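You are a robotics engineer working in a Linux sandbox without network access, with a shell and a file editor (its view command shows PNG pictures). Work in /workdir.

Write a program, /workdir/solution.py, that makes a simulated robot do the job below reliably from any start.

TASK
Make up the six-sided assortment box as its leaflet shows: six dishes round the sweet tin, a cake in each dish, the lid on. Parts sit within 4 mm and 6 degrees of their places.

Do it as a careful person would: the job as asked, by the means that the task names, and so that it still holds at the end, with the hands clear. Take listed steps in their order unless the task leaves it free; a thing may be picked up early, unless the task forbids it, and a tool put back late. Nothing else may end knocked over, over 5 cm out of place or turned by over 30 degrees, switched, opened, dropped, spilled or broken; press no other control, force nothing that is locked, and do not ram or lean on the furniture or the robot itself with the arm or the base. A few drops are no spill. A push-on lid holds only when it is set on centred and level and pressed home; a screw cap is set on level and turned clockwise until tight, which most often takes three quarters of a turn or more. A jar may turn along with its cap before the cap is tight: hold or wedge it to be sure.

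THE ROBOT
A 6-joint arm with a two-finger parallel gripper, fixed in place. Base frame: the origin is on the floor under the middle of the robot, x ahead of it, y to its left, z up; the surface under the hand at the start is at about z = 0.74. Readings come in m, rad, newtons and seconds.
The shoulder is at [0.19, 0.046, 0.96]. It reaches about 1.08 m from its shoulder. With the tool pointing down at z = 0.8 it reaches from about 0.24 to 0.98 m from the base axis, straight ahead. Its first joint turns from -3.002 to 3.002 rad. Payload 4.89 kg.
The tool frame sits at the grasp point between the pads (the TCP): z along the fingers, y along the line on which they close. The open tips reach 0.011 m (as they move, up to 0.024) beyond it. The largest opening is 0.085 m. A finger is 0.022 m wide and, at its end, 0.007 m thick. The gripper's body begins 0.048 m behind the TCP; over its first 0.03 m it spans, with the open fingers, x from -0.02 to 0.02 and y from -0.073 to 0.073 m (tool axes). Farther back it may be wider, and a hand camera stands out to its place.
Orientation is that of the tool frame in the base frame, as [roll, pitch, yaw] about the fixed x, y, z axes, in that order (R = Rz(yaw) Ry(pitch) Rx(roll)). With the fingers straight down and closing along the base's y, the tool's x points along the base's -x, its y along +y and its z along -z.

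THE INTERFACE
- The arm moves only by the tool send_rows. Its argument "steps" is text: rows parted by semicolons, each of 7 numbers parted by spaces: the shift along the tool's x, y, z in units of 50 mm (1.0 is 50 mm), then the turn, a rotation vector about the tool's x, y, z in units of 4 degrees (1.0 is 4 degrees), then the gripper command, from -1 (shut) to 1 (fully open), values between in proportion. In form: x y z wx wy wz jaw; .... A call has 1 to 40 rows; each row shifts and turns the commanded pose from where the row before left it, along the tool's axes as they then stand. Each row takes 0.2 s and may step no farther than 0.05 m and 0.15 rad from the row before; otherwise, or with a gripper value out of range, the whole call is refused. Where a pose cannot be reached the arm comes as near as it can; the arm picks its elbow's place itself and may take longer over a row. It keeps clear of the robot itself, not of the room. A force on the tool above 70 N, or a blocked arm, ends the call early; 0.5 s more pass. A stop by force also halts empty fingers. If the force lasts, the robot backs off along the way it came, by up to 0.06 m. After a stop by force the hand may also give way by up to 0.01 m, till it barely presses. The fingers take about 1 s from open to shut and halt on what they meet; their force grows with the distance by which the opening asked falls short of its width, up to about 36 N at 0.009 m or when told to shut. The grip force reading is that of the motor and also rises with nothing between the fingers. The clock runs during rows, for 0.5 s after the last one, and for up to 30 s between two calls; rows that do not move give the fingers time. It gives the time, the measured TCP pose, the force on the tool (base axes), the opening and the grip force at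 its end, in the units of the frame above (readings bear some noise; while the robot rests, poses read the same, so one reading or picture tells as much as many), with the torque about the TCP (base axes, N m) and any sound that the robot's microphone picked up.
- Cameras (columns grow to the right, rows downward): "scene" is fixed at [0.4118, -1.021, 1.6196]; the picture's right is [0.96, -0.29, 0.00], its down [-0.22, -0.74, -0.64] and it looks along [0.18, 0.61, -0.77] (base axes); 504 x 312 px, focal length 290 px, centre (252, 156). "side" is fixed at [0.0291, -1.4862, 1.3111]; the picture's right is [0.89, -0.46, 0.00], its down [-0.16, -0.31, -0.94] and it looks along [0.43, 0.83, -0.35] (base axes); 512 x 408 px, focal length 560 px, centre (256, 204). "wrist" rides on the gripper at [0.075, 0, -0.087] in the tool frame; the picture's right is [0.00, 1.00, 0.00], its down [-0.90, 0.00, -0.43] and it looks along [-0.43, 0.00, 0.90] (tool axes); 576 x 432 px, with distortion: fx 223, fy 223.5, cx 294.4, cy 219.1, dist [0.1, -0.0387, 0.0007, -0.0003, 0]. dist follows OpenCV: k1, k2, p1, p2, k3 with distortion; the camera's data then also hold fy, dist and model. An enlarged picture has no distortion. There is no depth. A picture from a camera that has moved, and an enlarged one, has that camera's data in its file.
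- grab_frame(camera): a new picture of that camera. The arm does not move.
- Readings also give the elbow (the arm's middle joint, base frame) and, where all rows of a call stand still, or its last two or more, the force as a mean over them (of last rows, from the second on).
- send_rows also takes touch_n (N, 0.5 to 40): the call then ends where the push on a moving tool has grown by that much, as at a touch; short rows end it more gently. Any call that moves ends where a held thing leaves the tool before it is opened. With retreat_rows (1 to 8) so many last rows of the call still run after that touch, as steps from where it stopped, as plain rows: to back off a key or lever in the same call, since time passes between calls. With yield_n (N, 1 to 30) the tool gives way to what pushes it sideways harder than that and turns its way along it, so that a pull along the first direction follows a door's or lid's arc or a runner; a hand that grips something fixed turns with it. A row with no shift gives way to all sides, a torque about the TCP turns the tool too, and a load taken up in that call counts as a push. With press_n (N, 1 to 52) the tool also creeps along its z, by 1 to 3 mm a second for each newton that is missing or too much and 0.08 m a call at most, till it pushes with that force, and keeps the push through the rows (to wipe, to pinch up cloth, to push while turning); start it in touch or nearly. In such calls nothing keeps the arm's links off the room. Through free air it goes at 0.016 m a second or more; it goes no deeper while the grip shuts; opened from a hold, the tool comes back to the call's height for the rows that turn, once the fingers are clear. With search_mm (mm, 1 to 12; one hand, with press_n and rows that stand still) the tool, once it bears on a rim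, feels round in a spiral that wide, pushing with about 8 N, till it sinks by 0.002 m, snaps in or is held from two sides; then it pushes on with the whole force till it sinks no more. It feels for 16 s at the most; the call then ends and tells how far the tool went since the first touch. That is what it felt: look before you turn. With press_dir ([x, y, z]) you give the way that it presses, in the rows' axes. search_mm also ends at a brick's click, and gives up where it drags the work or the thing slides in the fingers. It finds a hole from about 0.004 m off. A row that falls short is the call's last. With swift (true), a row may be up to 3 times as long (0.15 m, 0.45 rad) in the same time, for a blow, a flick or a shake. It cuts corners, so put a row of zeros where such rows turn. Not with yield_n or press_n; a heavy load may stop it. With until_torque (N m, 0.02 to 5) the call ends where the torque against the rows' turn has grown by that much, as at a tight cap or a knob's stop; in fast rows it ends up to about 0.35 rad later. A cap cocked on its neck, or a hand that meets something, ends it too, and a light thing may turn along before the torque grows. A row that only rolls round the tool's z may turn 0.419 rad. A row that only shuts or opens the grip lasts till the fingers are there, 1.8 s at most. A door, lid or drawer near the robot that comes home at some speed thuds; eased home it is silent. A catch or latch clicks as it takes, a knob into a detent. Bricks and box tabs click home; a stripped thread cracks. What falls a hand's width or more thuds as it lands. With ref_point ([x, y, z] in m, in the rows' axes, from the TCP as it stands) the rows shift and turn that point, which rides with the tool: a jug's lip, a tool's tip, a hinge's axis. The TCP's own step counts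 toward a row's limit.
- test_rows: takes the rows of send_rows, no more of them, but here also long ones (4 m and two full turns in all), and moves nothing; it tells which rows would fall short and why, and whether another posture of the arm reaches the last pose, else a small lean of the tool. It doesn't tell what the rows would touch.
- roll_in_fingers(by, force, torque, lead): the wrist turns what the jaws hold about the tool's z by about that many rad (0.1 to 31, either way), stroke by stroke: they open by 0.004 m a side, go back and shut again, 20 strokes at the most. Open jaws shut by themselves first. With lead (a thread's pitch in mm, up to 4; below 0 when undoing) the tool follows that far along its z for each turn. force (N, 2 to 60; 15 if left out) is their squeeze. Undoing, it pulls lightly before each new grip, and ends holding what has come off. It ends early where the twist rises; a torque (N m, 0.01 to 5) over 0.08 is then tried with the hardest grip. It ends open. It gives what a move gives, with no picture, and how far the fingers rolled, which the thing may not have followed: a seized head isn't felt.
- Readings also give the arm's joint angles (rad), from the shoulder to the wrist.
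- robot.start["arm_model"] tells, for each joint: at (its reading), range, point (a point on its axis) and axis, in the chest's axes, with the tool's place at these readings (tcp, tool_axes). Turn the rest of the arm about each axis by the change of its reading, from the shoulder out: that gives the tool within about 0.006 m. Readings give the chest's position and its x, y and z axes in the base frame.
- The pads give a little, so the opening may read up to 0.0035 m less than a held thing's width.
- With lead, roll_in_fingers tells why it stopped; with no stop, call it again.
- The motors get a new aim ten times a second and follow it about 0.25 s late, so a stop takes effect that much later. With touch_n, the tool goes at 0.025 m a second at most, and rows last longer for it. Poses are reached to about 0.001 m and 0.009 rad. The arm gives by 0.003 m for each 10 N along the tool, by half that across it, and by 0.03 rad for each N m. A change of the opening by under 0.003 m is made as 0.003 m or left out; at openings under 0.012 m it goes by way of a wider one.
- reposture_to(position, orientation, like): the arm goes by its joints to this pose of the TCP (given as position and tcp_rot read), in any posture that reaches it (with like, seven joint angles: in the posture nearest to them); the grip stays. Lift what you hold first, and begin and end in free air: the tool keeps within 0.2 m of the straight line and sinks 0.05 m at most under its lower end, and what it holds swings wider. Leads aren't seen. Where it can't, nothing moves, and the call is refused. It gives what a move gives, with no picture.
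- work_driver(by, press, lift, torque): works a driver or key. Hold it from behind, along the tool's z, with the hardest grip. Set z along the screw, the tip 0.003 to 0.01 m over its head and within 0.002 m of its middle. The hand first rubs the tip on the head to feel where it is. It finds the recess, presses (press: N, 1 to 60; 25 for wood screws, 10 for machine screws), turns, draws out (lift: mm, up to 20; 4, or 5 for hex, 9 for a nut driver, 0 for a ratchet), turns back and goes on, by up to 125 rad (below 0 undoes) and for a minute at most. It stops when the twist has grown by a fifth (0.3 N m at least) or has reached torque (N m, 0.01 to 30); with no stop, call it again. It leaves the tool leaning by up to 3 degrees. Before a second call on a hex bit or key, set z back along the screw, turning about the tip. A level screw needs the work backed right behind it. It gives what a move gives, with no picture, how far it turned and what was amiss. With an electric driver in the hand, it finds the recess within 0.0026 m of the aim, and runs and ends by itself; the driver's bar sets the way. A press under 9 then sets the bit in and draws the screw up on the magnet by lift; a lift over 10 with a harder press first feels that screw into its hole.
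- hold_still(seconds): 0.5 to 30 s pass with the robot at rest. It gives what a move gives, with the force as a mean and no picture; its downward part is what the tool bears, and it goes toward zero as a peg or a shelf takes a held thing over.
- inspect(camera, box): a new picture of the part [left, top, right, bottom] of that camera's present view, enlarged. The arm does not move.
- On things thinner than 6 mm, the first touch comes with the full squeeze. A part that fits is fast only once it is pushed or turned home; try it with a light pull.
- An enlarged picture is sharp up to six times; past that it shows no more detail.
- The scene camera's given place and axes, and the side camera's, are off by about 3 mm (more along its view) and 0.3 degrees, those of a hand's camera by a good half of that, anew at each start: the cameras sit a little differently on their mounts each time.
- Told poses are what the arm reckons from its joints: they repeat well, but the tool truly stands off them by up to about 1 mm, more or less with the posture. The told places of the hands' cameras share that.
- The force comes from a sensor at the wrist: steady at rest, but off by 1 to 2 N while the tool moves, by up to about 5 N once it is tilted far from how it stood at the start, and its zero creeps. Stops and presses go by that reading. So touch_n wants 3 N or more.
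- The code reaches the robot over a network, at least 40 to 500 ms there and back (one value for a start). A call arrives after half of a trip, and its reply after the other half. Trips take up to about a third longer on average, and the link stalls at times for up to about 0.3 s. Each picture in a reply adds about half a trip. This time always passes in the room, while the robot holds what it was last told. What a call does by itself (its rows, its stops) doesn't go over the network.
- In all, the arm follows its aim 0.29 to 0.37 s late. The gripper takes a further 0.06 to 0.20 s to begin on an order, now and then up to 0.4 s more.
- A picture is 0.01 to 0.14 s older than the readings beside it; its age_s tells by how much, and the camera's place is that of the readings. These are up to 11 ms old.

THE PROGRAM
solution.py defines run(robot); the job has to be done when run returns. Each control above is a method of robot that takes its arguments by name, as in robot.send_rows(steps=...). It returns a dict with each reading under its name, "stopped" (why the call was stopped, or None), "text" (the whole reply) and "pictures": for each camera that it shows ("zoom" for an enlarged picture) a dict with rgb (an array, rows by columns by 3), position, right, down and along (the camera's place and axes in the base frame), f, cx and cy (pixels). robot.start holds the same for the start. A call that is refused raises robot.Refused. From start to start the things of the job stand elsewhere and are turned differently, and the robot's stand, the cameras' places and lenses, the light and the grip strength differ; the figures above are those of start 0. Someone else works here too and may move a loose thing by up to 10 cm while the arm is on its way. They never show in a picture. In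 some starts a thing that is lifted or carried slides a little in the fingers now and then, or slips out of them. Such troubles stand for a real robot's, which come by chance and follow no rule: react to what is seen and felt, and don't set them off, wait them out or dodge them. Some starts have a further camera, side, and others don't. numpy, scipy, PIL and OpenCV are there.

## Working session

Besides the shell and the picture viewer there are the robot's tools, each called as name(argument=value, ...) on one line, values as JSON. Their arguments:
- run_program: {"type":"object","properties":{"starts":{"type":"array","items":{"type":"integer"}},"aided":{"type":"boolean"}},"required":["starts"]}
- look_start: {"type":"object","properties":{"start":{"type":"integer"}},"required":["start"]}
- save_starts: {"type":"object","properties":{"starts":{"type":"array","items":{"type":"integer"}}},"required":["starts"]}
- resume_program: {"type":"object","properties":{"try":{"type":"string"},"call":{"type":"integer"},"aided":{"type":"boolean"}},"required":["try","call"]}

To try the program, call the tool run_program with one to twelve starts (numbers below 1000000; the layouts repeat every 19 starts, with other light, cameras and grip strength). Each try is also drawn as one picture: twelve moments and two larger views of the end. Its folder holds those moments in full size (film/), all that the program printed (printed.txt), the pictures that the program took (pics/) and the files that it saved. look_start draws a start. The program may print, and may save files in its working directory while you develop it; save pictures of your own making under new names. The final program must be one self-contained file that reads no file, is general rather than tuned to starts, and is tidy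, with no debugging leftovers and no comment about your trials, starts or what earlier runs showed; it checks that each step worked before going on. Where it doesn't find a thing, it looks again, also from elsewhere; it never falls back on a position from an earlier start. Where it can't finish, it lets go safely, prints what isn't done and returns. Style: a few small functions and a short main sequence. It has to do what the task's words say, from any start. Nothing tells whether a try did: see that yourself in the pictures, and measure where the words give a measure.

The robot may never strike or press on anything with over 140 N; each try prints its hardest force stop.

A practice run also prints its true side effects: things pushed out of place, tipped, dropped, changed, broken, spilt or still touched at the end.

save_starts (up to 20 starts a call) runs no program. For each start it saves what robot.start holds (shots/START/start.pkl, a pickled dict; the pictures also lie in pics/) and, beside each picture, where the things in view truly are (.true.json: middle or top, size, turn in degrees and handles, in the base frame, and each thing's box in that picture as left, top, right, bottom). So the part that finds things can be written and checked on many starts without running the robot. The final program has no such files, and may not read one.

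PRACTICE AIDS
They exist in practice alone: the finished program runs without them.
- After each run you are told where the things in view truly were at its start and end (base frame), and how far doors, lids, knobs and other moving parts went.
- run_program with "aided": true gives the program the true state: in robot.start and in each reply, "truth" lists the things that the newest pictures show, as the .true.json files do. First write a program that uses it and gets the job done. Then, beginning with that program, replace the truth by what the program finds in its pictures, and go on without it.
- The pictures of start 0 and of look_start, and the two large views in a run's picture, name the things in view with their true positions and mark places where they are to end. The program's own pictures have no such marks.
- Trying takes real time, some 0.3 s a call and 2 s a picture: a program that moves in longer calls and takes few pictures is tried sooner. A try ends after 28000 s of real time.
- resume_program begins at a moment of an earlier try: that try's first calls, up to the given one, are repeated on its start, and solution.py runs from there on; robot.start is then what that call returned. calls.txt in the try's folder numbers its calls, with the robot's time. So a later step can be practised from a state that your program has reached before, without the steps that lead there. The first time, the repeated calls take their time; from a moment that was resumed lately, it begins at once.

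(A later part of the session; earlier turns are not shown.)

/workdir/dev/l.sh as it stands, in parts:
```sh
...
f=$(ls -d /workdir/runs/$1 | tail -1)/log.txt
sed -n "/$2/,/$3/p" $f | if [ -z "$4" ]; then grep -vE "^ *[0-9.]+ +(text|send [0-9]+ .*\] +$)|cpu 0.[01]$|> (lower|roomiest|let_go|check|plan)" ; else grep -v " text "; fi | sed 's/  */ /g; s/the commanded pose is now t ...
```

```bash
cd /workdir && grep -n "STOP\|^ *[0-9.]* !" runs/010_start1/log.txt runs/010_start7/log.txt runs/010_start4/log.txt runs/010_start0/log.txt | sed 's/  */ /g; s/the commanded pose is now the measured one//; s/runs.010_//; s/.log.txt//' | cut -c1-220; grep -m3 " text" runs/010_start1/log.txt | cut -c1-600
```

```text
start1:193: 190.6 send 11 [745 63 z38.6 h-0.58 l0.01 r-0.15] gap 0/2.9 F22.3 err [-0.1 -0.5 0.6] [-2. -2.7 4.5] f [0.8 0.7 1. ] {'touch_n': 4.0} STOP stopped in row 11: the force on the tool changed by as much as was ask
start1:197: 191.8 send 2 [743 62 z37.6 h-0.58 l0.01 r-0.15] gap 0/2.9 F22.0 err [0.8 0.3 1.5] [-2. -2.7 4.5] f [0.8 0.2 0.6] {'touch_n': 4.0} STOP stopped in row 2: the force on the tool changed by as much as was asked; 
start1:360: 364.1 send 10 [761 89 z53.0 h0.93 l-0.00 r-0.01] gap 53/56.8 F16.0 err [0.2 0.4 0.2] [-2.7 -1.8 3.6] f [0.6 0. 0.1] {'touch_n': 4.0} STOP stopped in row 10: the force on the tool changed by as much as was ask
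start1:419: 405.8 send 3 [484 -143 z41.1 h0.52 l0.00 r-0.00] gap 37/45.2 F1.1 err [0.6 0.2 0.1] [ 1.1 -5.1 3. ] f [0. 0.4 0. ] STOP stopped in row 3: the held thing left the tool;  
start1:421: 407.3 send 5 [484 -143 z86.0 h0.52 l0.00 r0.00] gap 37/37.2 F0.1 err [-0.2 -0. -0.5] [-2.9 1.8 4. ] f [ 0.2 0. -1. ] STOP stopped in row 5: the held thing left the tool;  
start1:423: 407.3 ! pick_up the move was stopped: stopped in row 5: the held thing left the tool; 
start1:464: 457.6 ! seat the mung is not in the fingers
start1:506: 510.7 send 3 [484 -149 z39.9 h1.05 l0.00 r0.00] gap 37/40.1 F8.5 err [ 0.7 -0.5 0.1] [ 5.3 -4.9 1.4] f [0. 0.8 1.8] STOP stopped in row 3: the held thing left the tool;  
start1:538: 532.9 ! pick_up the mung no longer lies where it was
start1:571: 574.5 ! pick_up the mung is not in the fingers
start1:607: 619.5 send 5 [800 157 z86.0 h0.79 l0.00 r0.00] gap 37/32.5 F0.1 err [ -0.5 0.6 -14. ] [-0.4 -0.4 0.2] f [ 0.4 0.2 -1.2] STOP stopped in row 3: the held thing left the tool;  
start1:609: 619.5 ! pick_up the move was stopped: stopped in row 3: the held thing left the tool; 
start1:643: 656.7 ! pick_up the mung no longer lies where it was
start1:705: 718.8 send 3 [803 149 z48.8 h1.57 l0.00 r0.00] gap 37/40.1 F5.7 err [-0.3 0.6 0.5] [-3. 3.6 -6.2] f [ 0.3 -0.1 0.7] STOP stopped in row 3: the held thing left the tool;  
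start1:743: 747.1 send 5 [799 149 z86.0 h1.05 l0.00 r0.00] gap 37/39.1 F5.2 err [ 0. -0.2 -33.2] [-0.1 -4.1 3.4] f [ 0.3 0.4 -0.9] STOP stopped in row 1: the held thing left the tool;  
start1:745: 747.1 ! pick_up the move was stopped: stopped in row 1: the held thing left the tool; 
start1:746: 747.1 ! fill the mung could not be put in its place
start7:355: 365.8 send 5 [491 341 z86.0 h-0.52 l0.00 r0.00] gap 37/39.9 F7.2 err [ 0.1 0.1 -39. ] [0.1 3.4 2. ] f [ 0.3 -0.7 -0.2] STOP stopped in row 2: the held thing left the tool;  
start7:357: 365.8 ! pick_up the move was stopped: stopped in row 2: the held thing left the tool; 
start7:360: 367.6 send 4 [491 341 z86.7 h-0.52 l-0.00 r-0.00] gap 37/37.1 F0.1 err [ 0. -0.1 -0.5] [ 2.3 -2.5 -0. ] f [ 0.3 0.1 -0.3] STOP stopped in row 4: the held thing left the tool;  
start7:394: 413.3 send 3 [491 341 z39.4 h1.83 l0.00 r0.00] gap 37/40.3 F9.7 err [ 0.6 -0.1 0.5] [-1.5 -6.2 0. ] f [ 0.2 -0.6 1.4] STOP stopped in row 3: the held thing left the tool;  
start7:428: 440.4 send 3 [748 431 z48.6 h1.31 l0.00 r-0.00] gap 37/39.2 F6.4 err [ 0.6 -0. -0.2] [-1.5 -5.4 -7.4] f [ 0.3 0.3 -0.1] STOP stopped in row 3: the held thing left the tool;  
start7:462: 466.3 send 3 [747 431 z47.9 h1.31 l0.00 r0.00] gap 37/41.3 F6.4 err [-0.1 -0.1 -0. ] [-1.5 -5.4 -2.4] f [ 0.3 -0.2 0. ] STOP stopped in row 3: the held thing left the tool;  
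start7:466: 468.0 ! pick_up the lotus is not in the fingers
start7:501: 510.5 send 3 [749 431 z47.7 h1.31 l0.00 r0.00] gap 37/39.2 F5.7 err [-0.2 -0.3 0.4] [0.4 1.5 1.6] f [ 0.1 -0.5 0.3] STOP stopped in row 3: the held thing left the tool;  
start7:572: 559.3 ! pick_up the mung is not in the fingers
start7:648: 631.1 ! seat the base is not where it was
start7:656: 638.7 send 11 [441 217 z42.0 h2.35 l-0.00 r-0.00] gap 37/38.5 F2.9 err [ 0.7 0.6 -0.7] [1. 1.2 2. ] f [ 0. -0.5 -0.3] {'touch_n': 4.0} STOP stopped in row 11: the force on the tool changed by as much as was a
start7:704: 695.8 send 10 [616 404 z48.9 h0.43 l-0.01 r-0.00] gap 37/38.1 F2.4 err [-0.3 -0.2 1.4] [ 2.7 1.6 -1.1] f [ 0.8 0. -0.1] {'touch_n': 4.0} STOP stopped in row 10: the force on the tool changed by as much as was
start7:738: 720.4 send 10 [617 404 z49.0 h0.51 l-0.01 r0.00] gap 37/38.5 F3.1 err [0.1 0.4 1. ] [ 1.5 -2.4 4.9] f [ 0.1 -0.7 -0.4] {'touch_n': 4.0} STOP stopped in row 10: the force on the tool changed by as much as was 
start7:838: 792.4 send 10 [615 406 z48.5 h0.01 l0.00 r0.00] gap 37/38.1 F2.7 err [ 0.4 -0.4 1. ] [1.1 0. 0.8] f [-0.2 -0.7 0.4] {'touch_n': 4.0} STOP stopped in row 10: the force on the tool changed by as much as was ask
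start7:905: 835.6 send 10 [615 406 z48.9 h0.00 l-0.01 r0.00] gap 37/38.1 F3.0 err [-0.2 -0. 1.2] [ 2.4 1.5 -1.6] f [-0.1 -0.8 -0.7] {'touch_n': 4.0} STOP stopped in row 10: the force on the tool changed by as much as was
start7:972: 878.8 send 10 [616 406 z49.1 h0.01 l-0.01 r-0.00] gap 37/38.1 F2.4 err [-0.2 -0.6 0.9] [0.6 0.4 0.8] f [ 0. -0.6 0.1] {'touch_n': 4.0} STOP stopped in row 10: the force on the tool changed by as much as was a
start7:986: 884.3 ! fill the taro could not be put in its place
start4:459: 486.3 send 10 [777 11 z48.2 h-0.31 l-0.01 r0.00] gap 37/38.3 F3.0 err [-0.5 0.3 1.8] [-2.8 -2.3 -2.4] f [-0.2 0. 0.6] {'touch_n': 4.0} STOP stopped in row 10: the force on the tool changed by as much as was a
start4:493: 514.8 send 10 [776 10 z48.7 h-0.24 l-0.01 r0.00] gap 37/38.9 F3.3 err [-0.6 -0.5 2.5] [ 1.3 4. -2.4] f [0. 0. 0.9] {'touch_n': 4.0} STOP stopped in row 10: the force on the tool changed by as much as was aske
start4:527: 540.8 send 10 [777 10 z48.2 h-0.26 l-0.01 r0.00] gap 37/38.9 F3.4 err [-0.8 -0.5 2.2] [ 4.6 1.1 -4.5] f [-0.1 -0.2 0.8] {'touch_n': 4.0} STOP stopped in row 10: the force on the tool changed by as much as was
start4:594: 598.0 send 10 [776 11 z48.2 h-0.25 l-0.01 r0.00] gap 37/38.3 F3.5 err [ 0.4 -0.2 2.7] [ 1.9 6.3 -2.5] f [-0.3 0. 1.1] {'touch_n': 4.0} STOP stopped in row 10: the force on the tool changed by as much as was a
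start4:628: 623.5 send 10 [775 11 z42.7 h-0.24 l-0.01 r-0.00] gap 37/38.1 F3.2 err [-0.5 -0.3 7.1] [-1.6 4. 2.6] f [-0.6 0.1 0.6] {'touch_n': 4.0} STOP stopped in row 9: the force on the tool changed by as much as was as
start4:635: 626.6 ! seat the base is not where it was
start4:723: 724.6 send 10 [776 10 z49.1 h-0.26 l-0.01 r0.00] gap 37/38.9 F3.5 err [0. 0. 1.5] [0.4 0.6 1.6] f [-0.2 -0.2 1. ] {'touch_n': 4.0} STOP stopped in row 10: the force on the tool changed by as much as was asked
start4:757: 752.7 send 10 [776 10 z48.5 h-0.26 l-0.01 r0.00] gap 37/38.9 F2.1 err [-0.3 -0.3 2. ] [-3.7 -2.3 5. ] f [-0.4 -0.5 1.1] {'touch_n': 4.0} STOP stopped in row 10: the force on the tool changed by as much as was
start4:791: 781.5 send 10 [776 10 z48.1 h-0.28 l-0.01 r0.00] gap 37/38.9 F3.2 err [ 0. -0.5 2.1] [-1.6 -0.3 -2.6] f [-0.5 0. 1.2] {'touch_n': 4.0} STOP stopped in row 10: the force on the tool changed by as much as was a
start4:805: 787.7 ! fill the taro could not be put in its place
start0:286: 276.5 ! put_down the lid is not in the fingers
start0:287: 276.5 ! set_aside the lid is not in the fingers
start0:358: 350.6 ! pick_up the lotus is not in the fingers
start0:442: 430.0 send 10 [882 -390 z51.0 h0.76 l0.13 r0.00] gap 37/37.9 F3.0 err [ 0.1 0.3 -0.1] [ 1.4 1.1 -1.1] f [0.9 0.2 0.2] {'touch_n': 4.0} STOP stopped in row 10: the force on the tool changed by as much as was a
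start0:545: 505.6 send 10 [736 -376 z49.3 h0.56 l0.00 r-0.00] gap 37/38.4 F3.6 err [-0.1 0.5 0.4] [-2.6 -3.2 -3.7] f [0.4 0. 0.3] {'touch_n': 4.0} STOP stopped in row 10: the force on the tool changed by as much as was a
start0:651: 590.5 send 10 [839 -448 z49.2 h-0.60 l-0.01 r-0.01] gap 37/38.4 F3.1 err [-0.5 0.4 0.9] [-2.6 -1. -0.2] f [ 0.5 -0.1 0.7] {'touch_n': 4.0} STOP stopped in row 10: the force on the tool changed by as much as w
start0:685: 617.3 send 10 [842 -449 z50.2 h-0.53 l-0.00 r0.00] gap 37/38.4 F3.2 err [ 0.2 -0.4 0.2] [-1.7 -1.8 0.5] f [-0.1 0.4 0.1] {'touch_n': 4.0} STOP stopped in row 10: the force on the tool changed by as much as wa
 190.6    text t: 190.6 | position: [0.7447, 0.0623, 0.7792] | tcp_rot: [-2.993, 0.009, 2.567] | ft_force: [0.8, 0.7, 1.0] | torque: [0.02, 0.06, -0.06] | finger_gap: 0.0029 | finger_force: 22.3 | joint angles: [-0.058, 0.752, 0.0, 1.496, 2.18, 1.703, 0.522] | elbow: [0.3501, -0.0099, 1.271] | joints allow a turn about the tool's z of: [2.443, -3.491] | chest position: [-0.0001, 0.0001, 0.9599] | chest axes: [[1.0, 0.0, 0.0], [0.0, 1
 191.8    text t: 191.8 | position: [0.7433, 0.0627, 0.7791] | tcp_rot: [-2.993, 0.009, 2.567] | ft_force: [0.8, 0.2, 0.6] | torque: [0.08, 0.1, -0.07] | finger_gap: 0.0029 | finger_force: 22.0 | joint angles: [-0.058, 0.749, 0.0, 1.499, 2.183, 1.703, 0.522] | elbow: [0.3489, -0.0102, 1.271] | joints allow a turn about the tool's z of: [2.443, -3.491] | chest position: [-0.0001, 0.0001, 0.9599] | chest axes: [[1.0, 0.0, 0.0], [0.0, 1
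 364.1    text t: 364.1 | position: [0.7609, 0.089, 0.7932] | tcp_rot: [-3.133, -0.005, -2.206] | ft_force: [0.6, 0.0, 0.1] | torque: [0.02, 0.04, 0.01] | finger_gap: 0.0568 | finger_force: 16.0 | joint angles: [-0.061, 0.731, 0.0, 1.503, 2.239, 1.58, -0.997] | elbow: [0.3441, -0.01, 1.276] | joints allow a turn about the tool's z of: [4.014, -1.92] | chest position: [-0.0001, 0.0001, 0.9599] | chest axes: [[1.0, 0.0, 0.0], [0.0, 1.0
```

```bash
cd /workdir && for s in 0 1 4 7; do echo "== $s"; grep -E "gap 37/" runs/010_start$s/log.txt | awk '{print $1, $3, $6, $11, $12}' | tr '\n' ';' | cut -c1-2500; echo; done; ls runs/010_start1 | grep -v "^[vd][0-9]"
```

```text
== 0
348.9 3 z41.5 37/38.8 F4.1;350.6 5 z87.2 37/38.8 F3.6;351.9 2 z87.3 37/38.8 F3.1;353.4 4 z71.6 37/38.8 F2.8;356.4 11 z42.0 37/38.8 F3.4;396.7 3 z41.2 37/38.4 F2.8;398.4 5 z87.2 37/38.4 F2.8;402.0 14 z78.5 37/38.4 F2.7;403.3 2 z77.0 37/38.4 F2.7;405.9 10 z51.0 37/38.4 F2.7;422.6 3 z50.3 37/37.9 F2.7;424.4 5 z87.2 37/37.9 F3.0;426.0 4 z78.7 37/37.9 F3.2;427.2 2 z77.0 37/37.9 F3.3;430.0 10 z51.0 37/37.9 F3.0;445.6 3 z40.3 37/37.9 F2.9;447.4 5 z86.0 37/37.9 F2.5;453.0 24 z76.9 37/37.9 F2.7;454.2 2 z75.2 37/37.9 F2.8;456.9 10 z49.2 37/37.9 F2.8;473.3 3 z40.5 37/38.4 F3.3;475.0 5 z86.0 37/38.4 F2.9;478.4 13 z77.5 37/38.4 F2.9;479.7 2 z75.8 37/38.4 F3.1;482.4 10 z49.8 37/38.4 F3.2;497.5 3 z46.1 37/38.8 F3.5;499.2 5 z86.0 37/38.4 F3.6;501.6 8 z77.1 37/38.4 F3.1;502.9 2 z75.3 37/38.4 F3.5;505.6 10 z49.3 37/38.4 F3.6;522.1 3 z40.7 37/38.4 F2.8;523.8 5 z86.0 37/38.4 F2.1;528.1 17 z77.5 37/38.4 F2.2;529.3 2 z76.1 37/38.4 F2.2;532.0 10 z50.1 37/38.4 F2.1;549.1 3 z40.4 37/38.4 F4.0;550.8 5 z86.0 37/38.4 F3.0;555.0 17 z79.5 37/38.4 F3.4;556.3 2 z78.5 37/38.4 F3.8;559.0 10 z52.5 37/38.4 F4.2;583.1 3 z49.3 37/38.4 F3.6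;584.8 5 z86.0 37/37.9 F3.4;586.4 4 z77.4 37/37.9 F3.6;587.7 2 z75.2 37/37.9 F3.9;590.5 10 z49.2 37/38.4 F3.1;610.0 3 z49.2 37/38.4 F4.0;611.6 5 z86.0 37/38.4 F2.9;613.3 4 z77.9 37/38.4 F3.3;614.5 2 z76.2 37/38.4 F3.9;617.3 10 z50.2 37/38.4 F3.2;

== 1
379.6 3 z40.6 37/39.1 F4.1;381.2 5 z86.0 37/38.8 F3.3;385.3 16 z77.3 37/38.8 F3.5;386.6 2 z75.7 37/38.8 F3.5;389.3 10 z49.7 37/38.8 F3.5;405.8 3 z41.1 37/45.2 F1.1;407.3 5 z86.0 37/37.2 F0.1;451.5 3 z40.4 37/37.6 F2.5;453.2 5 z86.0 37/37.6 F2.6;457.6 18 z76.9 37/37.6 F2.3;459.1 2 z86.9 37/37.6 F2.4;463.6 19 z71.3 37/37.6 F2.1;466.8 12 z41.4 37/37.6 F2.3;510.7 3 z39.9 37/40.1 F8.5;512.4 5 z86.0 37/38.0 F2.1;516.9 18 z76.9 37/38.0 F2.2;518.2 2 z75.1 37/38.0 F2.1;520.9 10 z49.1 37/38.0 F3.1;572.8 3 z49.0 37/37.6 F3.2;574.5 5 z86.0 37/37.6 F2.5;618.5 3 z49.1 37/38.0 F2.2;619.5 5 z86.0 37/32.5 F0.1;694.7 3 z48.9 37/37.6 F1.6;696.4 5 z86.0 37/37.6 F1.4;699.7 12 z77.5 37/37.6 F1.9;700.9 2 z75.8 37/37.6 F2.0;703.6 10 z49.8 37/37.6 F1.5;718.8 3 z48.8 37/40.1 F5.7;720.5 5 z86.0 37/38.0 F1.8;722.2 4 z77.9 37/38.0 F1.3;723.5 2 z76.5 37/38.0 F1.2;726.2 10 z50.5 37/38.0 F1.7;746.5 3 z48.5 37/42.4 F0.1;747.1 5 z86.0 37/39.1 F5.2;

== 4
414.4 3 z40.9 37/38.3 F3.5;416.3 5 z86.0 37/38.3 F3.2;420.8 16 z77.2 37/38.3 F3.3;422.4 2 z75.7 37/38.3 F3.1;425.4 10 z49.7 37/38.3 F2.9;443.4 3 z40.4 37/38.3 F2.5;445.5 5 z86.0 37/38.3 F2.2;449.6 14 z77.2 37/38.3 F2.0;451.3 2 z75.3 37/38.3 F2.3;454.2 10 z49.3 37/38.3 F2.9;474.5 3 z41.3 37/38.3 F3.3;476.4 5 z86.0 37/38.3 F2.1;481.7 20 z76.5 37/38.3 F2.9;483.4 2 z74.2 37/38.3 F2.8;486.3 10 z48.2 37/38.3 F3.0;504.8 3 z50.5 37/38.9 F3.0;506.6 4 z86.0 37/38.9 F3.4;510.3 12 z76.9 37/38.9 F2.7;512.0 2 z74.7 37/38.9 F3.4;514.8 10 z48.7 37/38.9 F3.3;532.4 3 z50.0 37/38.9 F3.4;534.1 4 z86.0 37/38.9 F3.4;536.1 4 z76.5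 37/38.9 F3.4;537.8 2 z74.2 37/38.9 F3.2;540.8 10 z48.2 37/38.9 F3.4;559.1 3 z49.8 37/38.9 F3.5;561.1 5 z86.0 37/38.9 F3.7;564.5 11 z76.7 37/38.9 F2.9;566.2 2 z74.4 37/38.9 F3.1;569.2 10 z48.4 37/38.9 F3.3;587.9 3 z50.2 37/38.3 F3.5;589.6 4 z86.0 37/38.3 F2.6;593.3 12 z76.8 37/38.3 F3.0;595.0 2 z74.2 37/38.3 F3.0;598.0 10 z48.2 37/38.3 F3.5;615.6 3 z50.1 37/38.3 F3.2;617.3 4 z86.0 37/38.3 F2.4;619.4 4 z73.3 37/38.3 F3.5;621.1 2 z68.7 37/38.3 F3.0;623.5 10 z42.7 37/38.1 F3.2;624.8 2 z57.8 37/38.1 F3.2;626.6 4 z70.7 37/38.1 F2.6;628.8 3 z86.1 37/38.1 F3.1;630.5 4 z80.2 37/38.1 F3.1;634.0 11 z50.3 37/38.1 F3.2;683.9 3 z49.0 37/38.9 F3.4;685.8 5 z86.0 37/38.3 F3.4;691.1 20 z77.6 37/38.3 F3.0;692.8 2 z75.3 37/38.3 F3.5;695.7 10 z49.3 37/38.9 F3.6;714.6 3 z49.8 37/38.9 F3.3;716.5 5 z86.0 37/38.3 F2.9;720.1 12 z77.3 37/38.3 F3.1;721.8 2 z75.1 37/38.3 F3.1;724.6 10 z49.1 37/38.9 F3.5;742.8 3 z50.1 37/38.9 F2.7;744.5 4 z86.0 37/38.9 F1.8;748.2 12 z76.7 37/38.9 F2.3;749.9 2 z74.5 37/38.9 F2.7;752.7 10 z48.5 37/38.9 F2.1;771.6 3 z50.1 37/38.9 F3.1;773.3 4 z86.0 37/38.9 F2.8;776.8 11 z76.4 37/38.9 F3.6;778.5 2 z74.1 37/38.9 F3.6;781.5 10 z48.1 37/38.9 F3.2;

== 7
365.0 3 z40.9 37/33.6 F15.9;365.8 5 z86.0 37/39.9 F7.2;367.6 4 z86.7 37/37.1 F0.1;413.3 3 z39.4 37/40.3 F9.7;415.0 5 z86.0 37/38.1 F2.7;418.5 13 z77.3 37/38.1 F2.0;419.7 2 z75.6 37/38.1 F2.0;422.4 10 z49.6 37/38.1 F2.8;440.4 3 z48.6 37/39.2 F6.4;442.1 5 z86.0 37/38.1 F2.3;443.7 4 z76.5 37/38.1 F2.6;444.9 2 z74.8 37/38.1 F2.5;447.6 10 z48.8 37/38.1 F2.5;466.3 3 z47.9 37/41.3 F6.4;468.0 5 z86.0 37/38.1 F2.6;510.5 3 z47.7 37/39.2 F5.7;512.1 5 z86.0 37/38.1 F2.8;515.2 11 z77.0 37/38.1 F3.0;516.4 2 z75.4 37/38.1 F3.2;519.1 10 z49.4 37/38.1 F2.1;535.1 3 z48.1 37/38.5 F3.2;536.8 5 z86.0 37/38.5 F3.3;538.4 4 z77.7 37/38.5 F3.3;539.7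 2 z76.1 37/38.5 F2.8;542.3 10 z50.1 37/38.5 F2.7;557.7 3 z40.8 37/38.1 F2.3;559.3 5 z86.0 37/38.1 F1.9;600.2 3 z40.8 37/38.5 F1.7;601.9 5 z86.0 37/38.1 F2.3;605.9 16 z76.9 37/38.1 F1.9;607.1 2 z75.2 37/38.1 F1.5;609.8 10 z49.2 37/38.5 F2.1;626.1 3 z40.5 37/38.5 F2.7;627.8 5 z86.0 37/38.5 F2.9;631.1 12 z75.9 37/38.5 F2.6;632.4 2 z87.3 37/38.5 F2.9;635.5 12 z71.8 37/38.5 F2.9;638.7 11 z42.0 37/38.5 F2.9;686.8 3 z40.6 37/38.1 F2.9;688.5 5 z86.0 37/38.1 F3.3;691.7 12 z77.1 37/38.1 F2.5;692.9 2 z74.9 37/38.1 F2.9;695.8 10 z48.9 37/38.1 F2.4;711.5 3 z49.6 37/38.5 F2.8;713.2 5 z86.0 37/38.5 F3.2;716.4 12 z77.2 37/38.5 F2.4;717.7 2 z75.0 37/38.5 F3.2;720.4 10 z49.0 37/38.5 F3.1;736.2 3 z49.4 37/38.1 F2.5;737.8 5 z86.0 37/38.1 F2.8;741.1 12 z77.7 37/38.1 F2.5;742.3 2 z75.5 37/38.1 F2.6;745.0 10 z49.5 37/38.1 F2.5;761.0 3 z49.0 37/38.5 F3.6;762.6 5 z86.0 37/38.5 F2.2;765.9 12 z76.9 37/38.5 F2.7;767.1 2 z74.6 37/38.5 F2.9;769.8 10 z48.6 37/38.5 F3.3;785.1 3 z49.4 37/38.1 F2.5;786.8 5 z86.0 37/38.1 F3.0;788.4 4 z76.8 37/38.1 F2.9;789.6 2 z74.5 37/38.1 F2.5;792.4 10 z48.5 37/38.1 F2.7;806.7 3 z49.7 37/38.1 F3.5;808.4 5 z86.0 37/38.1 F2.7;810.0 4 z77.4 37/38.1 F2.4;811.2 2 z75.4 37/38.1 F2.0;813.9 10 z49.4 37/38.1 F2.4;828.3 3 z49.6 37/38.1 F2.1;830.0 5 z86.0 37/38.1 F2.6;831.6 4 z77.3 37/38.1 F2.6;832.8 2 z74.9 37/38.1 F2.7;835.6 10 z48.9 37/38.1 F3.0;849.8 3 z49.3 37/38.1 F2.7;851.5 5 z86.0 37/38.1 F3.0;853.1 4 z77.2 37/38.1 F3.1;854.3 2 z75.1 37/38.1 F2.8;857.0 10 z49.1 37/38.1 F2.4;871.5 3 z49.3 37/38.1 F2.4;873.2 5 z86.0 37/38.1 F2.4;874.8 4 z77.5 37/38.1 F2.6;876.1 2 z75.1 37/38.1 F2.8;878.8 10 z49.1 37/38.1 F2.4;

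calls.txt
film
film.png
log.txt
pics
printed.txt
solution.py
```

```bash
cd /workdir && sed -n 340,400p runs/010_start7/log.txt | grep -v " text " | sed 's/  */ /g; s/the commanded pose is now the measured one//' | cut -c1-190 | grep -v "send [0-9]* .* z380" ; grep -n "36[0-9]\.[0-9]" runs/010_start7/calls.txt | cut -c1-200; sed -n 356p runs/010_start7/log.txt; sed -n 420p runs/010_start1/log.txt
```

```text
 353.3 fit#70 check tin(690.6 382.6 z4.4 y-0.0 t0.0) q0.86 d [ 0.4 -0.3 -0.1] [ 0. 0. -0.]
 353.3 < check (tin(690.6 382.6 z4.4 y-0.0 t0.0), True) cpu 0.0
 353.3 > fill 7
 353.3 > examine lotus(494.9 341.8 z0.0 y0.0 t0.0)
 356.2 send 10 [495 267 z133.0 h-1.57 l0.00 r0.00] gap 85/85.1 F0.0 err [-0.3 -0.8 -0.4] [ 0. -0.6 0.2] f [ 1. -0.2 -0.2] 
 356.2 fit#71 examine lotus(491.1 340.8 z-0.7 y0.0 t0.0) q1.00 d [ 0.2 -0. -0.7] [0. 0. 0.]
 356.2 pattern lotus(491.1 340.8 z-0.7 y4.0 t0.0)
 356.2 < examine lotus(491.1 340.8 z-0.7 y4.0 t0.0) cpu 0.3
 356.2 > plan lotus(491.1 340.8 z-0.7 y4.0 t0.0) .
 356.2 < plan ([491 341 z40.2 h-0.52 l0.00 r0.00], lotus(746.3 431.8 z7.5 y41.6 t0.0)) cpu 0.2
 356.2 > pick_up lotus(491.1 340.8 z-0.7 y4.0 t0.0) [491 341 z40.2 h-0.52 l0.00 r0.00]
 360.4 send 13 [491 341 z66.2 h-0.52 l0.00 r0.00] gap 60/60.5 F0.0 err [-0.4 0.4 -0.3] [-2.8 -4.1 4. ] f [ 0.2 -0.8 -0.1] 
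 360.4 fit#72 pick_up lotus(491.2 340.7 z-0.1 y4.0 t0.0) q0.83 d [ 0.1 -0.1 0.7] [0. 0. 0.]
 362.6 send 7 [491 341 z40.9 h-0.52 l0.00 r0.00] gap 60/60.5 F0.0 err [ 0.5 0.3 -0.2] [0.1 3.4 2. ] f [ 0. 0.1 -0.3] {'touch_n': 4.0} 
 365.0 send 3 [491 341 z40.9 h-0.52 l0.00 r0.00] gap 37/33.6 F15.9 err [0.6 0.3 0.8] [0.1 3.4 2. ] f [-0.2 -0.1 3.7] 
 365.8 send 5 [491 341 z86.0 h-0.52 l0.00 r0.00] gap 37/39.9 F7.2 err [ 0.1 0.1 -39. ] [0.1 3.4 2. ] f [ 0.3 -0.7 -0.2] STOP stopped in row 2: the held thing left the tool;  
 365.8 ! pick_up the move was stopped: stopped in row 2: the held thing left the tool; 
 365.8 > free_hand
 365.8 fit#73 see_held lotus(491.4 340.8 z5.3 y4.0 t0.1) q0.53 d [0.8 0.3 0.1] [ 0. -0.1 -0. ]
 367.6 send 4 [491 341 z86.7 h-0.52 l-0.00 r-0.00] gap 37/37.1 F0.1 err [ 0. -0.1 -0.5] [ 2.3 -2.5 -0. ] f [ 0.3 0.1 -0.3] STOP stopped in row 4: the held thing left the tool;  
 367.6 > let_go
 369.3 send 3 [491 341 z86.2 h-0.52 l-0.00 r0.00] gap 51/51.1 F0.1 err [0. 0. 0.] [-0. -0. -0.] f [ 0.4 0.1 -0.5] 
 371.0 send 5 [491 341 z131.2 h-0.52 l-0.00 r0.00] gap 51/51.4 F0.1 err [-0.3 0.2 -0.3] [-0. -0. -0.] f [ 0. 0.1 -0.8] 
 371.0 < let_go lotus(491.5 340.8 z44.5 y4.0 t0.3) cpu 0.0
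 372.5 send 4 [491 341 z170.9 h-0.52 l-0.00 r0.00] gap 51/51.1 F0.2 err [ 0.1 -0.3 -0.6] [-0. -0. -0.] f [ 0.3 -0.4 -0.6] 
 372.5 > survey
 375.0 send 9 [708 371 z213.0 h-0.52 l0.00 r0.00] gap 85/85.1 F0.0 err [ 0.3 -0.6 -0. ] [2.4 0.9 2. ] f [ 0.1 0.3 -0.8] 
 375.0 fit#74 refind_base base(690.3 382.1 z0.0 y41.6 t0.0) q1.00 d [0.2 0.1 0. ] [ 0. 0. -0.]
 391.9 > examine lid(890.9 207.4 z0.0 y0.0 t0.0)
 400.6 send 24 [871 213 z213.0 h2.88 l0.00 r0.00] gap 85/85.1 F0.1 err [2.9 2.3 0.6] [ 0.1 -2.1 6.8] f [-0.4 -0.9 0.9] 
 400.6 fit#81 examine knob(894.1 209.4 z0.0 y-0.0 t0.0) q0.75 d [-0.8 -0. 0. ] [ 0. 0. -0.]
 400.6 fit#81 examine lid(894.1 209.4 z0.0 y14.3 t0.0) q0.48 d [-0. 0. 0.] [0. 0. 0.3]
 400.6 < examine lid(894.1 209.4 z0.0 y14.3 t0.0) cpu 0.2
 400.6 loose lotus(728.9 96.4 z0.0 y0.0 t0.0) lotus(494.9 342.4 z0.0 y0.0 t0.0) mung(602.9 228.4 z0.0 y0.0 t0.0) mung(614.9 78.4 z0.0 y0.0 t0.0) taro(800.9 -110.6 z0.0 y0.0 t0.0) taro(440.9 
 400.6 > examine lotus(494.9 342.4 z0.0 y0.0 t0.0)
 404.7 send 16 [422 362 z133.0 h2.88 l0.00 r0.00] gap 85/85.1 F0.1 err [-0.6 1.2 -0.1] [ 2.3 2.5 -2.2] f [ 0.1 -0.9 -0.4] 
 404.7 fit#82 examine lotus(491.0 340.7 z-3.5 y0.0 t0.0) q0.88 d [ 0.2 0.3 -3.5] [0. 0. 0.]
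 404.7 pattern lotus(491.0 340.7 z-3.5 y2.0 t0.0)
 404.7 < examine lotus(491.0 340.7 z-3.5 y2.0 t0.0) cpu 0.2
 404.7 > plan lotus(491.0 340.7 z-3.5 y2.0 t0.0) .
 404.7 < plan ([491 341 z37.5 h1.83 l0.00 r0.00], lotus(746.4 431.9 z7.5 y-18.4 t0.0)) cpu 0.2
 404.7 > pick_up lotus(491.0 340.7 z-3.5 y2.0 t0.0) [491 341 z37.5 h1.83 l0.00 r0.00]
 408.8 send 13 [491 341 z63.5 h1.83 l0.00 r0.00] gap 60/60.5 F0.0 err [0.2 0.6 0. ] [ 1.5 2.1 -0. ] f [-0.3 0. 0.2] 
 408.8 fit#83 pick_up lotus(490.8 340.8 z-1.6 y2.0 t0.0) q0.71 d [-0.2 0.1 1.9] [ 0. 0. -0.]
 410.8 send 6 [491 341 z39.4 h1.83 l0.00 r0.00] gap 60/60.5 F0.1 err [ 0.5 -0.1 0.7] [-1.5 -6.2 0. ] f [ 0.5 -0.3 0. ] {'touch_n': 4.0} 
 413.3 send 3 [491 341 z39.4 h1.83 l0.00 r0.00] gap 37/40.3 F9.7 err [ 0.6 -0.1 0.5] [-1.5 -6.2 0. ] f [ 0.2 -0.6 1.4] STOP stopped in row 3: the held thing left the tool;  
 415.0 send 5 [491 341 z86.0 h1.83 l0.00 r0.00] gap 37/38.1 F2.7 err [ 0.2 -0.2 0.1] [ 1.5 2.1 -0. ] f [ 0.6 0.3 -0.7] 
 415.0 fit#84 see_held lotus(489.5 341.7 z44.4 y2.0 t0.6) q0.44 d [-0.5 0.9 -0.3] [0.1 0.1 0. ]
 415.0 > seat lotus(75.0 0.0 z-732.5 y-60.0 t0.0) 7
 418.5 send 13 [747 431 z77.3 h1.48 l-0.00 r-0.01] gap 37/38.1 F2.0 err [ 0. -0.6 0.3] [-2.2 -1.3 0. ] f [-0.2 -0.3 -0.7] 
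 418.5 fit#85 see_held lotus(746.2 431.2 z35.5 y-18.4 t0.1) q0.47 d [-0.3 -0.1 -0.3] [ 0. 0. -0.]
201:201 360.4 s send_rows
202:202 360.4 s inspect
203:203 362.6 s send_rows
204:204 365.0 s send_rows
205:205 365.8 s send_rows
206:206 365.8 s inspect
207:207 367.6 s send_rows
208:208 369.3 s send_rows
 365.8    text t: 365.8 | position: [0.4913, 0.3408, 0.787] | tcp_rot: [-3.14, -0.003, 2.62] | ft_force: [0.3, -0.7, -0.2] | torque: [0.1, 0.06, 0.0] | finger_gap: 0.0399 | finger_force: 7.2 | joint angles: [0.422, 0.471, 0.0, 2.009, 2.477, 1.569, 0.942] | elbow: [0.2332, 0.0851, 1.3391] | joints allow a turn about the tool's z of: [2.094, -4.014] | chest position: [0.0001, -0.0001, 0.96] | chest axes: [[1.0, 0.0, 0.0], [0.0, 1.0, 0.
 405.8    text t: 405.8 | position: [0.4846, -0.143, 0.7812] | tcp_rot: [-3.14, 0.005, -2.615] | ft_force: [0.0, 0.4, 0.0] | mean force: [-0.11, 0.49, 1.29] | torque: [-0.06, -0.01, 0.03] | finger_gap: 0.0452 | finger_force: 1.1 | joint angles: [-0.63, 0.318, 0.0, 2.306, 2.627, 1.567, -1.157] | elbow: [0.1719, -0.0731, 1.3639] | joints allow a turn about the tool's z of: [4.189, -1.745] | chest position: [-0.0001, 0.0001, 0.9599] | che
```

```bash
cd /workdir && cat > solution.py <<'EOF'
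def run(robot):
    def go(rows, tag, **k):
        r = robot.send_rows(steps='; '.join('0 0 %.4f 0 0 0 %.4f' % (dz / 50, 2 * g / 85 - 1) for dz, g in rows), **k)
        print('%s t%.1f z%.1f gap %.1f F%.1f fz %.1f %s' % (tag, r['t'], r['position'][2] * 1e3 - 740, r['finger_gap'] * 1e3, r['finger_force'], r['ft_force'][2], (r['stopped'] or '')[:50]))
        return r
    go([(0, 37)] * 3, 'shut')
    for i in range(5): go([(0, 37)], ' wait')
    go([(0, 60)] * 3, 'open')
    for g in (48, 44, 41, 38): go([(0, g)] * 2, 'to %d' % g)
    for i in range(3): go([(0, 38)], ' wait')
    go([(0, 60)] * 3, 'open')
    go([(3, 60), (3, 60), (0, 60)], 'down')
    go([(0, 37)] * 3, 'shut')
    for i in range(3): go([(0, 37)], ' wait')
    go([(0, 60)] * 3, 'open')
    go([(-3, 60), (-3, 60), (0, 60)], 'up')
    go([(0, 37)] * 3, 'shut')
    for i in range(3): go([(0, 37)], ' wait')
EOF
```

```text
(no output)
```

resume_program(try="010_start7", call=203)

```text
start 7: the program ran to its end; ended at 393 s after 26 calls; force stops 0; side effects: lotus cake is still touched; picture: runs/011_start7/film.png
truly, at the start (base frame, m): assortment box base middle [0.691, 0.38, 0.752], turned -48.0 degrees; wedge dish middle [0.345, 0.393, 0.749], turned -11.0 degrees; wedge dish middle [0.247, 0.514, 0.749], turned -111.0 degrees; wedge dish middle [0.465, 0.499, 0.749], turned 127.0 degrees; wedge dish middle [0.365, 0.663, 0.749], turned -54.0 degrees; wedge dish middle [0.575, 0.614, 0.749], turned -46.0 degrees; wedge dish middle [0.58, 0.83, 0.749], turned -42.0 degrees; lotus cake middle [0.492, 0.341, 0.755], turned -146.0 degrees; mung bean cake middle [0.614, 0.075, 0.755], turned 118.0 degrees; taro cake middle [0.441, 0.217, 0.755], turned -163.0 degrees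; lotus cake middle [0.728, 0.095, 0.761], turned -45.0 degrees; mung bean cake middle [0.603, 0.225, 0.761], turned -140.0 degrees; taro cake middle [0.801, -0.114, 0.755], turned -161.0 degrees; round sweet tin middle [0.722, -0.063, 0.762], turned -159.0 degrees; assortment box lid middle [0.895, 0.208, 0.778], turned -15.0 degrees
truly, at the end (base frame, m): assortment box base middle [0.691, 0.382, 0.752], turned -48.0 degrees; wedge dish middle [0.743, 0.428, 0.754], turned -49.0 degrees; wedge dish middle [0.677, 0.45, 0.754], turned 11.0 degrees; wedge dish middle [0.625, 0.405, 0.754], turned 72.0 degrees; wedge dish middle [0.638, 0.336, 0.754], turned 132.0 degrees; wedge dish middle [0.704, 0.313, 0.754], turned -168.0 degrees; wedge dish middle [0.757, 0.36, 0.754], turned -108.0 degrees; lotus cake middle [0.492, 0.341, 0.755], turned -147.0 degrees; mung bean cake middle [0.614, 0.075, 0.755], turned 118.0 degrees; taro cake middle [0.441, 0.217, 0.755], turned -163.0 degrees; lotus cake middle [0.728, 0.095, 0.761], turned -45.0 degrees; mung bean cake middle [0.603, 0.225, 0.761], turned -140.0 degrees; taro cake middle [0.801, -0.114, 0.755], turned -161.0 degrees; round sweet tin middle [0.691, 0.382, 0.767], turned -151.0 degrees; assortment box lid middle [0.895, 0.208, 0.778], turned -15.0 degrees; cake board middle [0.701, 0.121, 0.743], turned -45.0 degrees
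shut t365.0 z41.6 gap 33.6 F15.6 fz 3.9 
 wait t365.6 z40.5 gap 46.5 F0.8 fz -0.1 stopped in row 1: the held thing left the tool; th
 wait t366.5 z40.8 gap 38.1 F2.1 fz 0.5 
 wait t367.4 z40.8 gap 38.5 F1.7 fz 0.3 
 wait t368.2 z40.8 gap 38.5 F1.9 fz 0.4 
 wait t369.1 z40.8 gap 38.5 F1.9 fz 0.0 
open t370.8 z40.9 gap 59.8 F0.0 fz -0.1 
to 48 t372.1 z40.9 gap 47.9 F0.1 fz -0.2 
to 44 t373.1 z40.8 gap 44.1 F0.0 fz -0.2 
to 41 t374.2 z40.9 gap 41.3 F0.9 fz 0.2 
to 38 t375.5 z41.3 gap 38.1 F2.5 fz 0.7 
 wait t376.4 z41.3 gap 38.1 F2.1 fz 1.5 
 wait t377.2 z41.3 gap 38.1 F1.9 fz 1.4 
 wait t378.1 z41.3 gap 38.1 F2.4 fz 1.1 
open t379.8 z40.2 gap 59.8 F0.0 fz -1.1 
down t381.1 z34.6 gap 59.8 F0.1 fz 0.8 
shut t382.9 z35.1 gap 38.1 F2.6 fz 2.0 
 wait t383.9 z35.1 gap 38.1 F2.5 fz 1.7 
 wait t384.7 z35.1 gap 38.1 F1.7 fz 2.0 
 wait t385.6 z35.1 gap 38.1 F2.7 fz 1.8 
open t387.3 z34.1 gap 60.9 F0.0 fz 0.2 
up t388.6 z40.4 gap 60.9 F0.0 fz -0.5 
shut t390.4 z40.8 gap 38.1 F2.3 fz 1.2 
 wait t391.3 z40.8 gap 38.1 F2.7 fz 1.1 
 wait t392.2 z40.8 gap 38.1 F2.4 fz 0.8 
 wait t393.1 z40.8 gap 38.1 F2.8 fz 0.9
```

```bash
cd /workdir && cat > solution.py <<'EOF'
def run(robot):
    def go(rows, tag, **k):
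        r = robot.send_rows(steps='; '.join('0 0 %.4f 0 0 0 %.4f' % (dz / 50, 2 * g / 85 - 1) for dz, g in rows), **k)
        print('%s t%.1f z%.1f gap %.1f F%.1f fz %.1f %s' % (tag, r['t'], r['position'][2] * 1e3 - 740, r['finger_gap'] * 1e3, r['finger_force'], r['ft_force'][2], (r['stopped'] or '')[:50]))
        return r
    for g in (47, 43.5, 40, 37): go([(0, g)], 'to %d' % g)
    for i in range(2): go([(0, 37)], ' wait')
    for k in range(12):
        go([(0, 60)] * 2, 'open')
        go([(0, 37)], 'shut')
EOF
```

```text
(no output)
```

resume_program(try="010_start7", call=203)

```text
start 7: the program ran to its end; ended at 407 s after 30 calls; force stops 0; side effects: lotus cake is still touched; picture: runs/012_start7/film.png
truly, at the start (base frame, m): assortment box base middle [0.691, 0.38, 0.752], turned -48.0 degrees; wedge dish middle [0.345, 0.393, 0.749], turned -11.0 degrees; wedge dish middle [0.247, 0.514, 0.749], turned -111.0 degrees; wedge dish middle [0.465, 0.499, 0.749], turned 127.0 degrees; wedge dish middle [0.365, 0.663, 0.749], turned -54.0 degrees; wedge dish middle [0.575, 0.614, 0.749], turned -46.0 degrees; wedge dish middle [0.58, 0.83, 0.749], turned -42.0 degrees; lotus cake middle [0.492, 0.341, 0.755], turned -146.0 degrees; mung bean cake middle [0.614, 0.075, 0.755], turned 118.0 degrees; taro cake middle [0.441, 0.217, 0.755], turned -163.0 degrees; lotus cake middle [0.728, 0.095, 0.761], turned -45.0 degrees; mung bean cake middle [0.603, 0.225, 0.761], turned -140.0 degrees; taro cake middle [0.801, -0.114, 0.755], turned -161.0 degrees; round sweet tin middle [0.722, -0.063, 0.762], turned -159.0 degrees; assortment box lid middle [0.895, 0.208, 0.778], turned -15.0 degrees
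truly, at the end (base frame, m): assortment box base middle [0.691, 0.382, 0.752], turned -48.0 degrees; wedge dish middle [0.743, 0.428, 0.754], turned -49.0 degrees; wedge dish middle [0.677, 0.45, 0.754], turned 11.0 degrees; wedge dish middle [0.625, 0.405, 0.754], turned 72.0 degrees; wedge dish middle [0.638, 0.336, 0.754], turned 132.0 degrees; wedge dish middle [0.704, 0.313, 0.754], turned -168.0 degrees; wedge dish middle [0.757, 0.36, 0.754], turned -108.0 degrees; lotus cake middle [0.492, 0.341, 0.755], turned -148.0 degrees; mung bean cake middle [0.614, 0.075, 0.755], turned 118.0 degrees; taro cake middle [0.441, 0.217, 0.755], turned -163.0 degrees; lotus cake middle [0.728, 0.095, 0.761], turned -45.0 degrees; mung bean cake middle [0.603, 0.225, 0.761], turned -140.0 degrees; taro cake middle [0.801, -0.114, 0.755], turned -161.0 degrees; round sweet tin middle [0.691, 0.382, 0.767], turned -151.0 degrees; assortment box lid middle [0.895, 0.208, 0.778], turned -15.0 degrees; cake board middle [0.701, 0.121, 0.743], turned -45.0 degrees
to 47 t363.8 z40.6 gap 47.3 F0.0 fz 0.4 
to 43 t365.3 z40.6 gap 43.0 F0.1 fz -0.1 
to 40 t366.8 z40.9 gap 40.3 F1.6 fz 1.1 
to 37 t367.8 z41.2 gap 38.1 F3.5 fz 0.7 
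 wait t368.7 z41.2 gap 38.1 F3.5 fz 1.0 
 wait t369.6 z41.2 gap 38.1 F3.5 fz 1.0 
open t371.2 z41.2 gap 60.5 F0.0 fz 0.2 
shut t373.3 z41.8 gap 38.1 F3.7 fz 2.9 
open t374.8 z40.8 gap 60.5 F0.0 fz -0.1 
shut t377.1 z41.0 gap 39.5 F7.5 fz 0.8 stopped in row 1: the held thing left the tool; th
open t378.4 z41.1 gap 60.5 F0.1 fz 0.3 
shut t379.9 z41.9 gap 38.5 F2.4 fz 2.1 
open t381.7 z41.2 gap 60.5 F0.1 fz 0.4 
shut t383.2 z41.6 gap 38.5 F3.2 fz 2.5 
open t384.7 z40.7 gap 60.5 F0.1 fz 0.4 
shut t386.1 z41.3 gap 38.5 F2.7 fz 0.8 
open t387.6 z41.3 gap 59.8 F0.0 fz 0.4 
shut t388.9 z41.8 gap 38.5 F2.7 fz 1.9 
open t390.4 z40.8 gap 59.8 F0.0 fz 0.5 
shut t391.7 z41.5 gap 38.5 F3.1 fz 2.0 
open t393.2 z41.5 gap 60.5 F0.1 fz 0.2 
shut t394.5 z42.1 gap 38.8 F3.1 fz 3.5 
open t396.1 z41.0 gap 60.5 F0.1 fz -0.1 
shut t398.6 z40.9 gap 41.3 F10.5 fz 1.2 stopped in row 1: the held thing left the tool; th
open t400.1 z41.0 gap 60.5 F0.1 fz -0.1 
shut t401.4 z41.7 gap 38.8 F3.0 fz 1.5 
open t403.1 z40.8 gap 60.5 F0.0 fz 0.1 
shut t404.4 z41.3 gap 38.8 F2.9 fz 1.8 
open t405.9 z41.4 gap 60.5 F0.1 fz 0.4 
shut t407.3 z41.9 gap 38.8 F2.8 fz 1.5
```

```bash
cd /workdir && cat > solution.py <<'EOF'
def run(robot):
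    def go(rows, **k):
        return robot.send_rows(steps='; '.join('0 0 %.4f 0 0 0 %.4f' % (dz / 50, 2 * g / 85 - 1) for dz, g in rows), **k)
    for name, seq in (('4step', (46.5, 43.3, 40.1, 37)), ('2step', (44, 37)), ('3step', (45, 41, 37)), ('fast', (37,))):
        out = []
        for k in range(24):
            t = go([(0, 60)] * 2)['t']
            r = go([(0, g) for g in seq])
            out.append('%.1f/%.1f/%.1f%s' % (r['t'] - t, r['finger_gap'] * 1e3, r['finger_force'], '!' if r['stopped'] else ''))
        print(name, ' '.join(out))
EOF
```

```text
(no output)
```

resume_program(try="010_start7", call=203)

```text
start 7: the program ran to its end; ended at 679 s after 192 calls; force stops 0; side effects: lotus cake is still touched; picture: runs/013_start7/film.png
truly, at the start (base frame, m): assortment box base middle [0.691, 0.38, 0.752], turned -48.0 degrees; wedge dish middle [0.345, 0.393, 0.749], turned -11.0 degrees; wedge dish middle [0.247, 0.514, 0.749], turned -111.0 degrees; wedge dish middle [0.465, 0.499, 0.749], turned 127.0 degrees; wedge dish middle [0.365, 0.663, 0.749], turned -54.0 degrees; wedge dish middle [0.575, 0.614, 0.749], turned -46.0 degrees; wedge dish middle [0.58, 0.83, 0.749], turned -42.0 degrees; lotus cake middle [0.492, 0.341, 0.755], turned -146.0 degrees; mung bean cake middle [0.614, 0.075, 0.755], turned 118.0 degrees; taro cake middle [0.441, 0.217, 0.755], turned -163.0 degrees; lotus cake middle [0.728, 0.095, 0.761], turned -45.0 degrees; mung bean cake middle [0.603, 0.225, 0.761], turned -140.0 degrees; taro cake middle [0.801, -0.114, 0.755], turned -161.0 degrees; round sweet tin middle [0.722, -0.063, 0.762], turned -159.0 degrees; assortment box lid middle [0.895, 0.208, 0.778], turned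 -15.0 degrees
truly, at the end (base frame, m): assortment box base middle [0.691, 0.382, 0.752], turned -48.0 degrees; wedge dish middle [0.743, 0.428, 0.754], turned -49.0 degrees; wedge dish middle [0.677, 0.45, 0.754], turned 11.0 degrees; wedge dish middle [0.625, 0.405, 0.754], turned 72.0 degrees; wedge dish middle [0.638, 0.336, 0.754], turned 132.0 degrees; wedge dish middle [0.704, 0.313, 0.754], turned -168.0 degrees; wedge dish middle [0.757, 0.36, 0.754], turned -108.0 degrees; lotus cake middle [0.492, 0.342, 0.755], turned -154.0 degrees; mung bean cake middle [0.614, 0.075, 0.755], turned 118.0 degrees; taro cake middle [0.441, 0.217, 0.755], turned -163.0 degrees; lotus cake middle [0.728, 0.095, 0.761], turned -45.0 degrees; mung bean cake middle [0.603, 0.225, 0.761], turned -140.0 degrees; taro cake middle [0.801, -0.114, 0.755], turned -161.0 degrees; round sweet tin middle [0.691, 0.382, 0.767], turned -151.0 degrees; assortment box lid middle [0.895, 0.208, 0.778], turned -15.0 degrees; cake board middle [0.701, 0.121, 0.743], turned -45.0 degrees
4step 2.5/44.1/1.6 1.9/37.1/3.5 2.1/37.1/2.8 3.0/39.5/6.3! 2.0/37.1/2.5 2.1/37.1/2.3 1.9/37.1/2.4 2.0/37.1/1.9 1.9/37.1/2.6 2.0/37.1/2.6 1.9/37.1/2.8 2.5/40.3/1.6! 2.0/37.1/2.5 1.7/37.1/3.0 1.9/36.0/17.5 2.0/37.1/2.8 1.9/37.1/3.2 1.8/37.1/2.2 1.7/37.1/2.7 2.1/37.1/2.5 1.8/37.1/3.2 1.9/36.0/16.7 1.7/37.1/2.7 2.0/37.1/2.9
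2step 1.7/38.1/2.5 1.7/37.4/3.1 1.7/37.4/3.3 1.7/38.1/1.7 1.7/37.4/2.0 1.7/37.4/2.7 1.7/37.4/2.9 2.6/38.1/2.2 1.8/37.4/1.9 1.7/37.4/3.1 2.7/39.5/6.7! 1.6/38.1/1.8 1.6/37.4/2.9 1.7/37.4/2.6 2.0/38.1/2.2 1.7/38.1/2.2 1.5/37.4/2.8 1.6/37.4/3.4 1.6/37.4/2.3 1.5/37.1/7.8 1.6/37.4/1.8 1.5/37.4/3.8 2.5/39.5/5.2! 1.7/38.1/1.9
3step 1.9/37.4/3.1 1.7/36.7/9.1 2.1/36.7/8.5 1.4/37.4/3.3 1.9/37.4/2.4 2.1/37.4/2.1 2.4/44.1/0.9! 1.5/37.4/3.1 1.5/37.4/2.7 1.5/37.4/2.9 1.6/37.4/2.5 1.9/37.4/2.7 1.8/37.4/3.2 1.9/37.4/2.7 2.0/37.4/3.2 1.5/37.4/3.3 1.5/37.4/3.0 1.6/37.4/2.6 1.6/37.4/3.1 1.6/37.4/2.7 1.8/37.4/3.3 2.1/37.4/2.3 1.7/37.4/3.2 1.7/37.4/2.4
fast 2.2/38.5/3.2! 1.3/38.1/2.2 1.3/38.1/2.4 1.3/37.4/2.3 1.9/37.1/2.6 1.3/38.1/2.0 1.5/37.4/3.0 1.9/37.1/2.9 1.3/38.1/2.4 1.2/37.4/1.8 1.9/37.1/2.6 1.5/38.1/1.9 1.2/37.4/2.6 2.1/39.2/5.5! 1.9/39.2/5.0! 1.3/37.4/2.5 2.1/36.7/2.2! 1.3/37.4/1.8 1.9/37.1/0.2 2.0/38.1/2.1! 1.2/37.4/1.7 2.0/39.5/6.8! 2.0/37.4/1.6 1.5/37.4/2.1
```

```bash
cd /workdir && cat > solution.py <<'EOF'
def run(robot):
    def go(rows, **k):
        return robot.send_rows(steps='; '.join('0 0 %.4f 0 0 0 %.4f' % (dz / 50, 2 * g / 85 - 1) for dz, g in rows), **k)
    def test(name, seq, n=24, pre=0):
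        out = []
        for k in range(n):
            t = go([(0, 52), (pre, 52), (0, 52)])['t']
            r = go(seq)
            out.append('%.1f/%.0f/%.0f%s' % (r['t'] - t, r['finger_gap'] * 1e3, r['finger_force'], '!' if r['stopped'] else ''))
        print(name, 'z%.1f' % (r['position'][2] * 1e3 - 740), ' '.join(out))
    test('40', [(0, 40)])
    test('39', [(0, 39)])
    test('37', [(0, 37)])
    go([(0, 60), (3, 60), (3, 60), (0, 60)])
    test('37deep', [(0, 37)])
    test('39deep', [(0, 39)])
EOF
```

```text
(no output)
```

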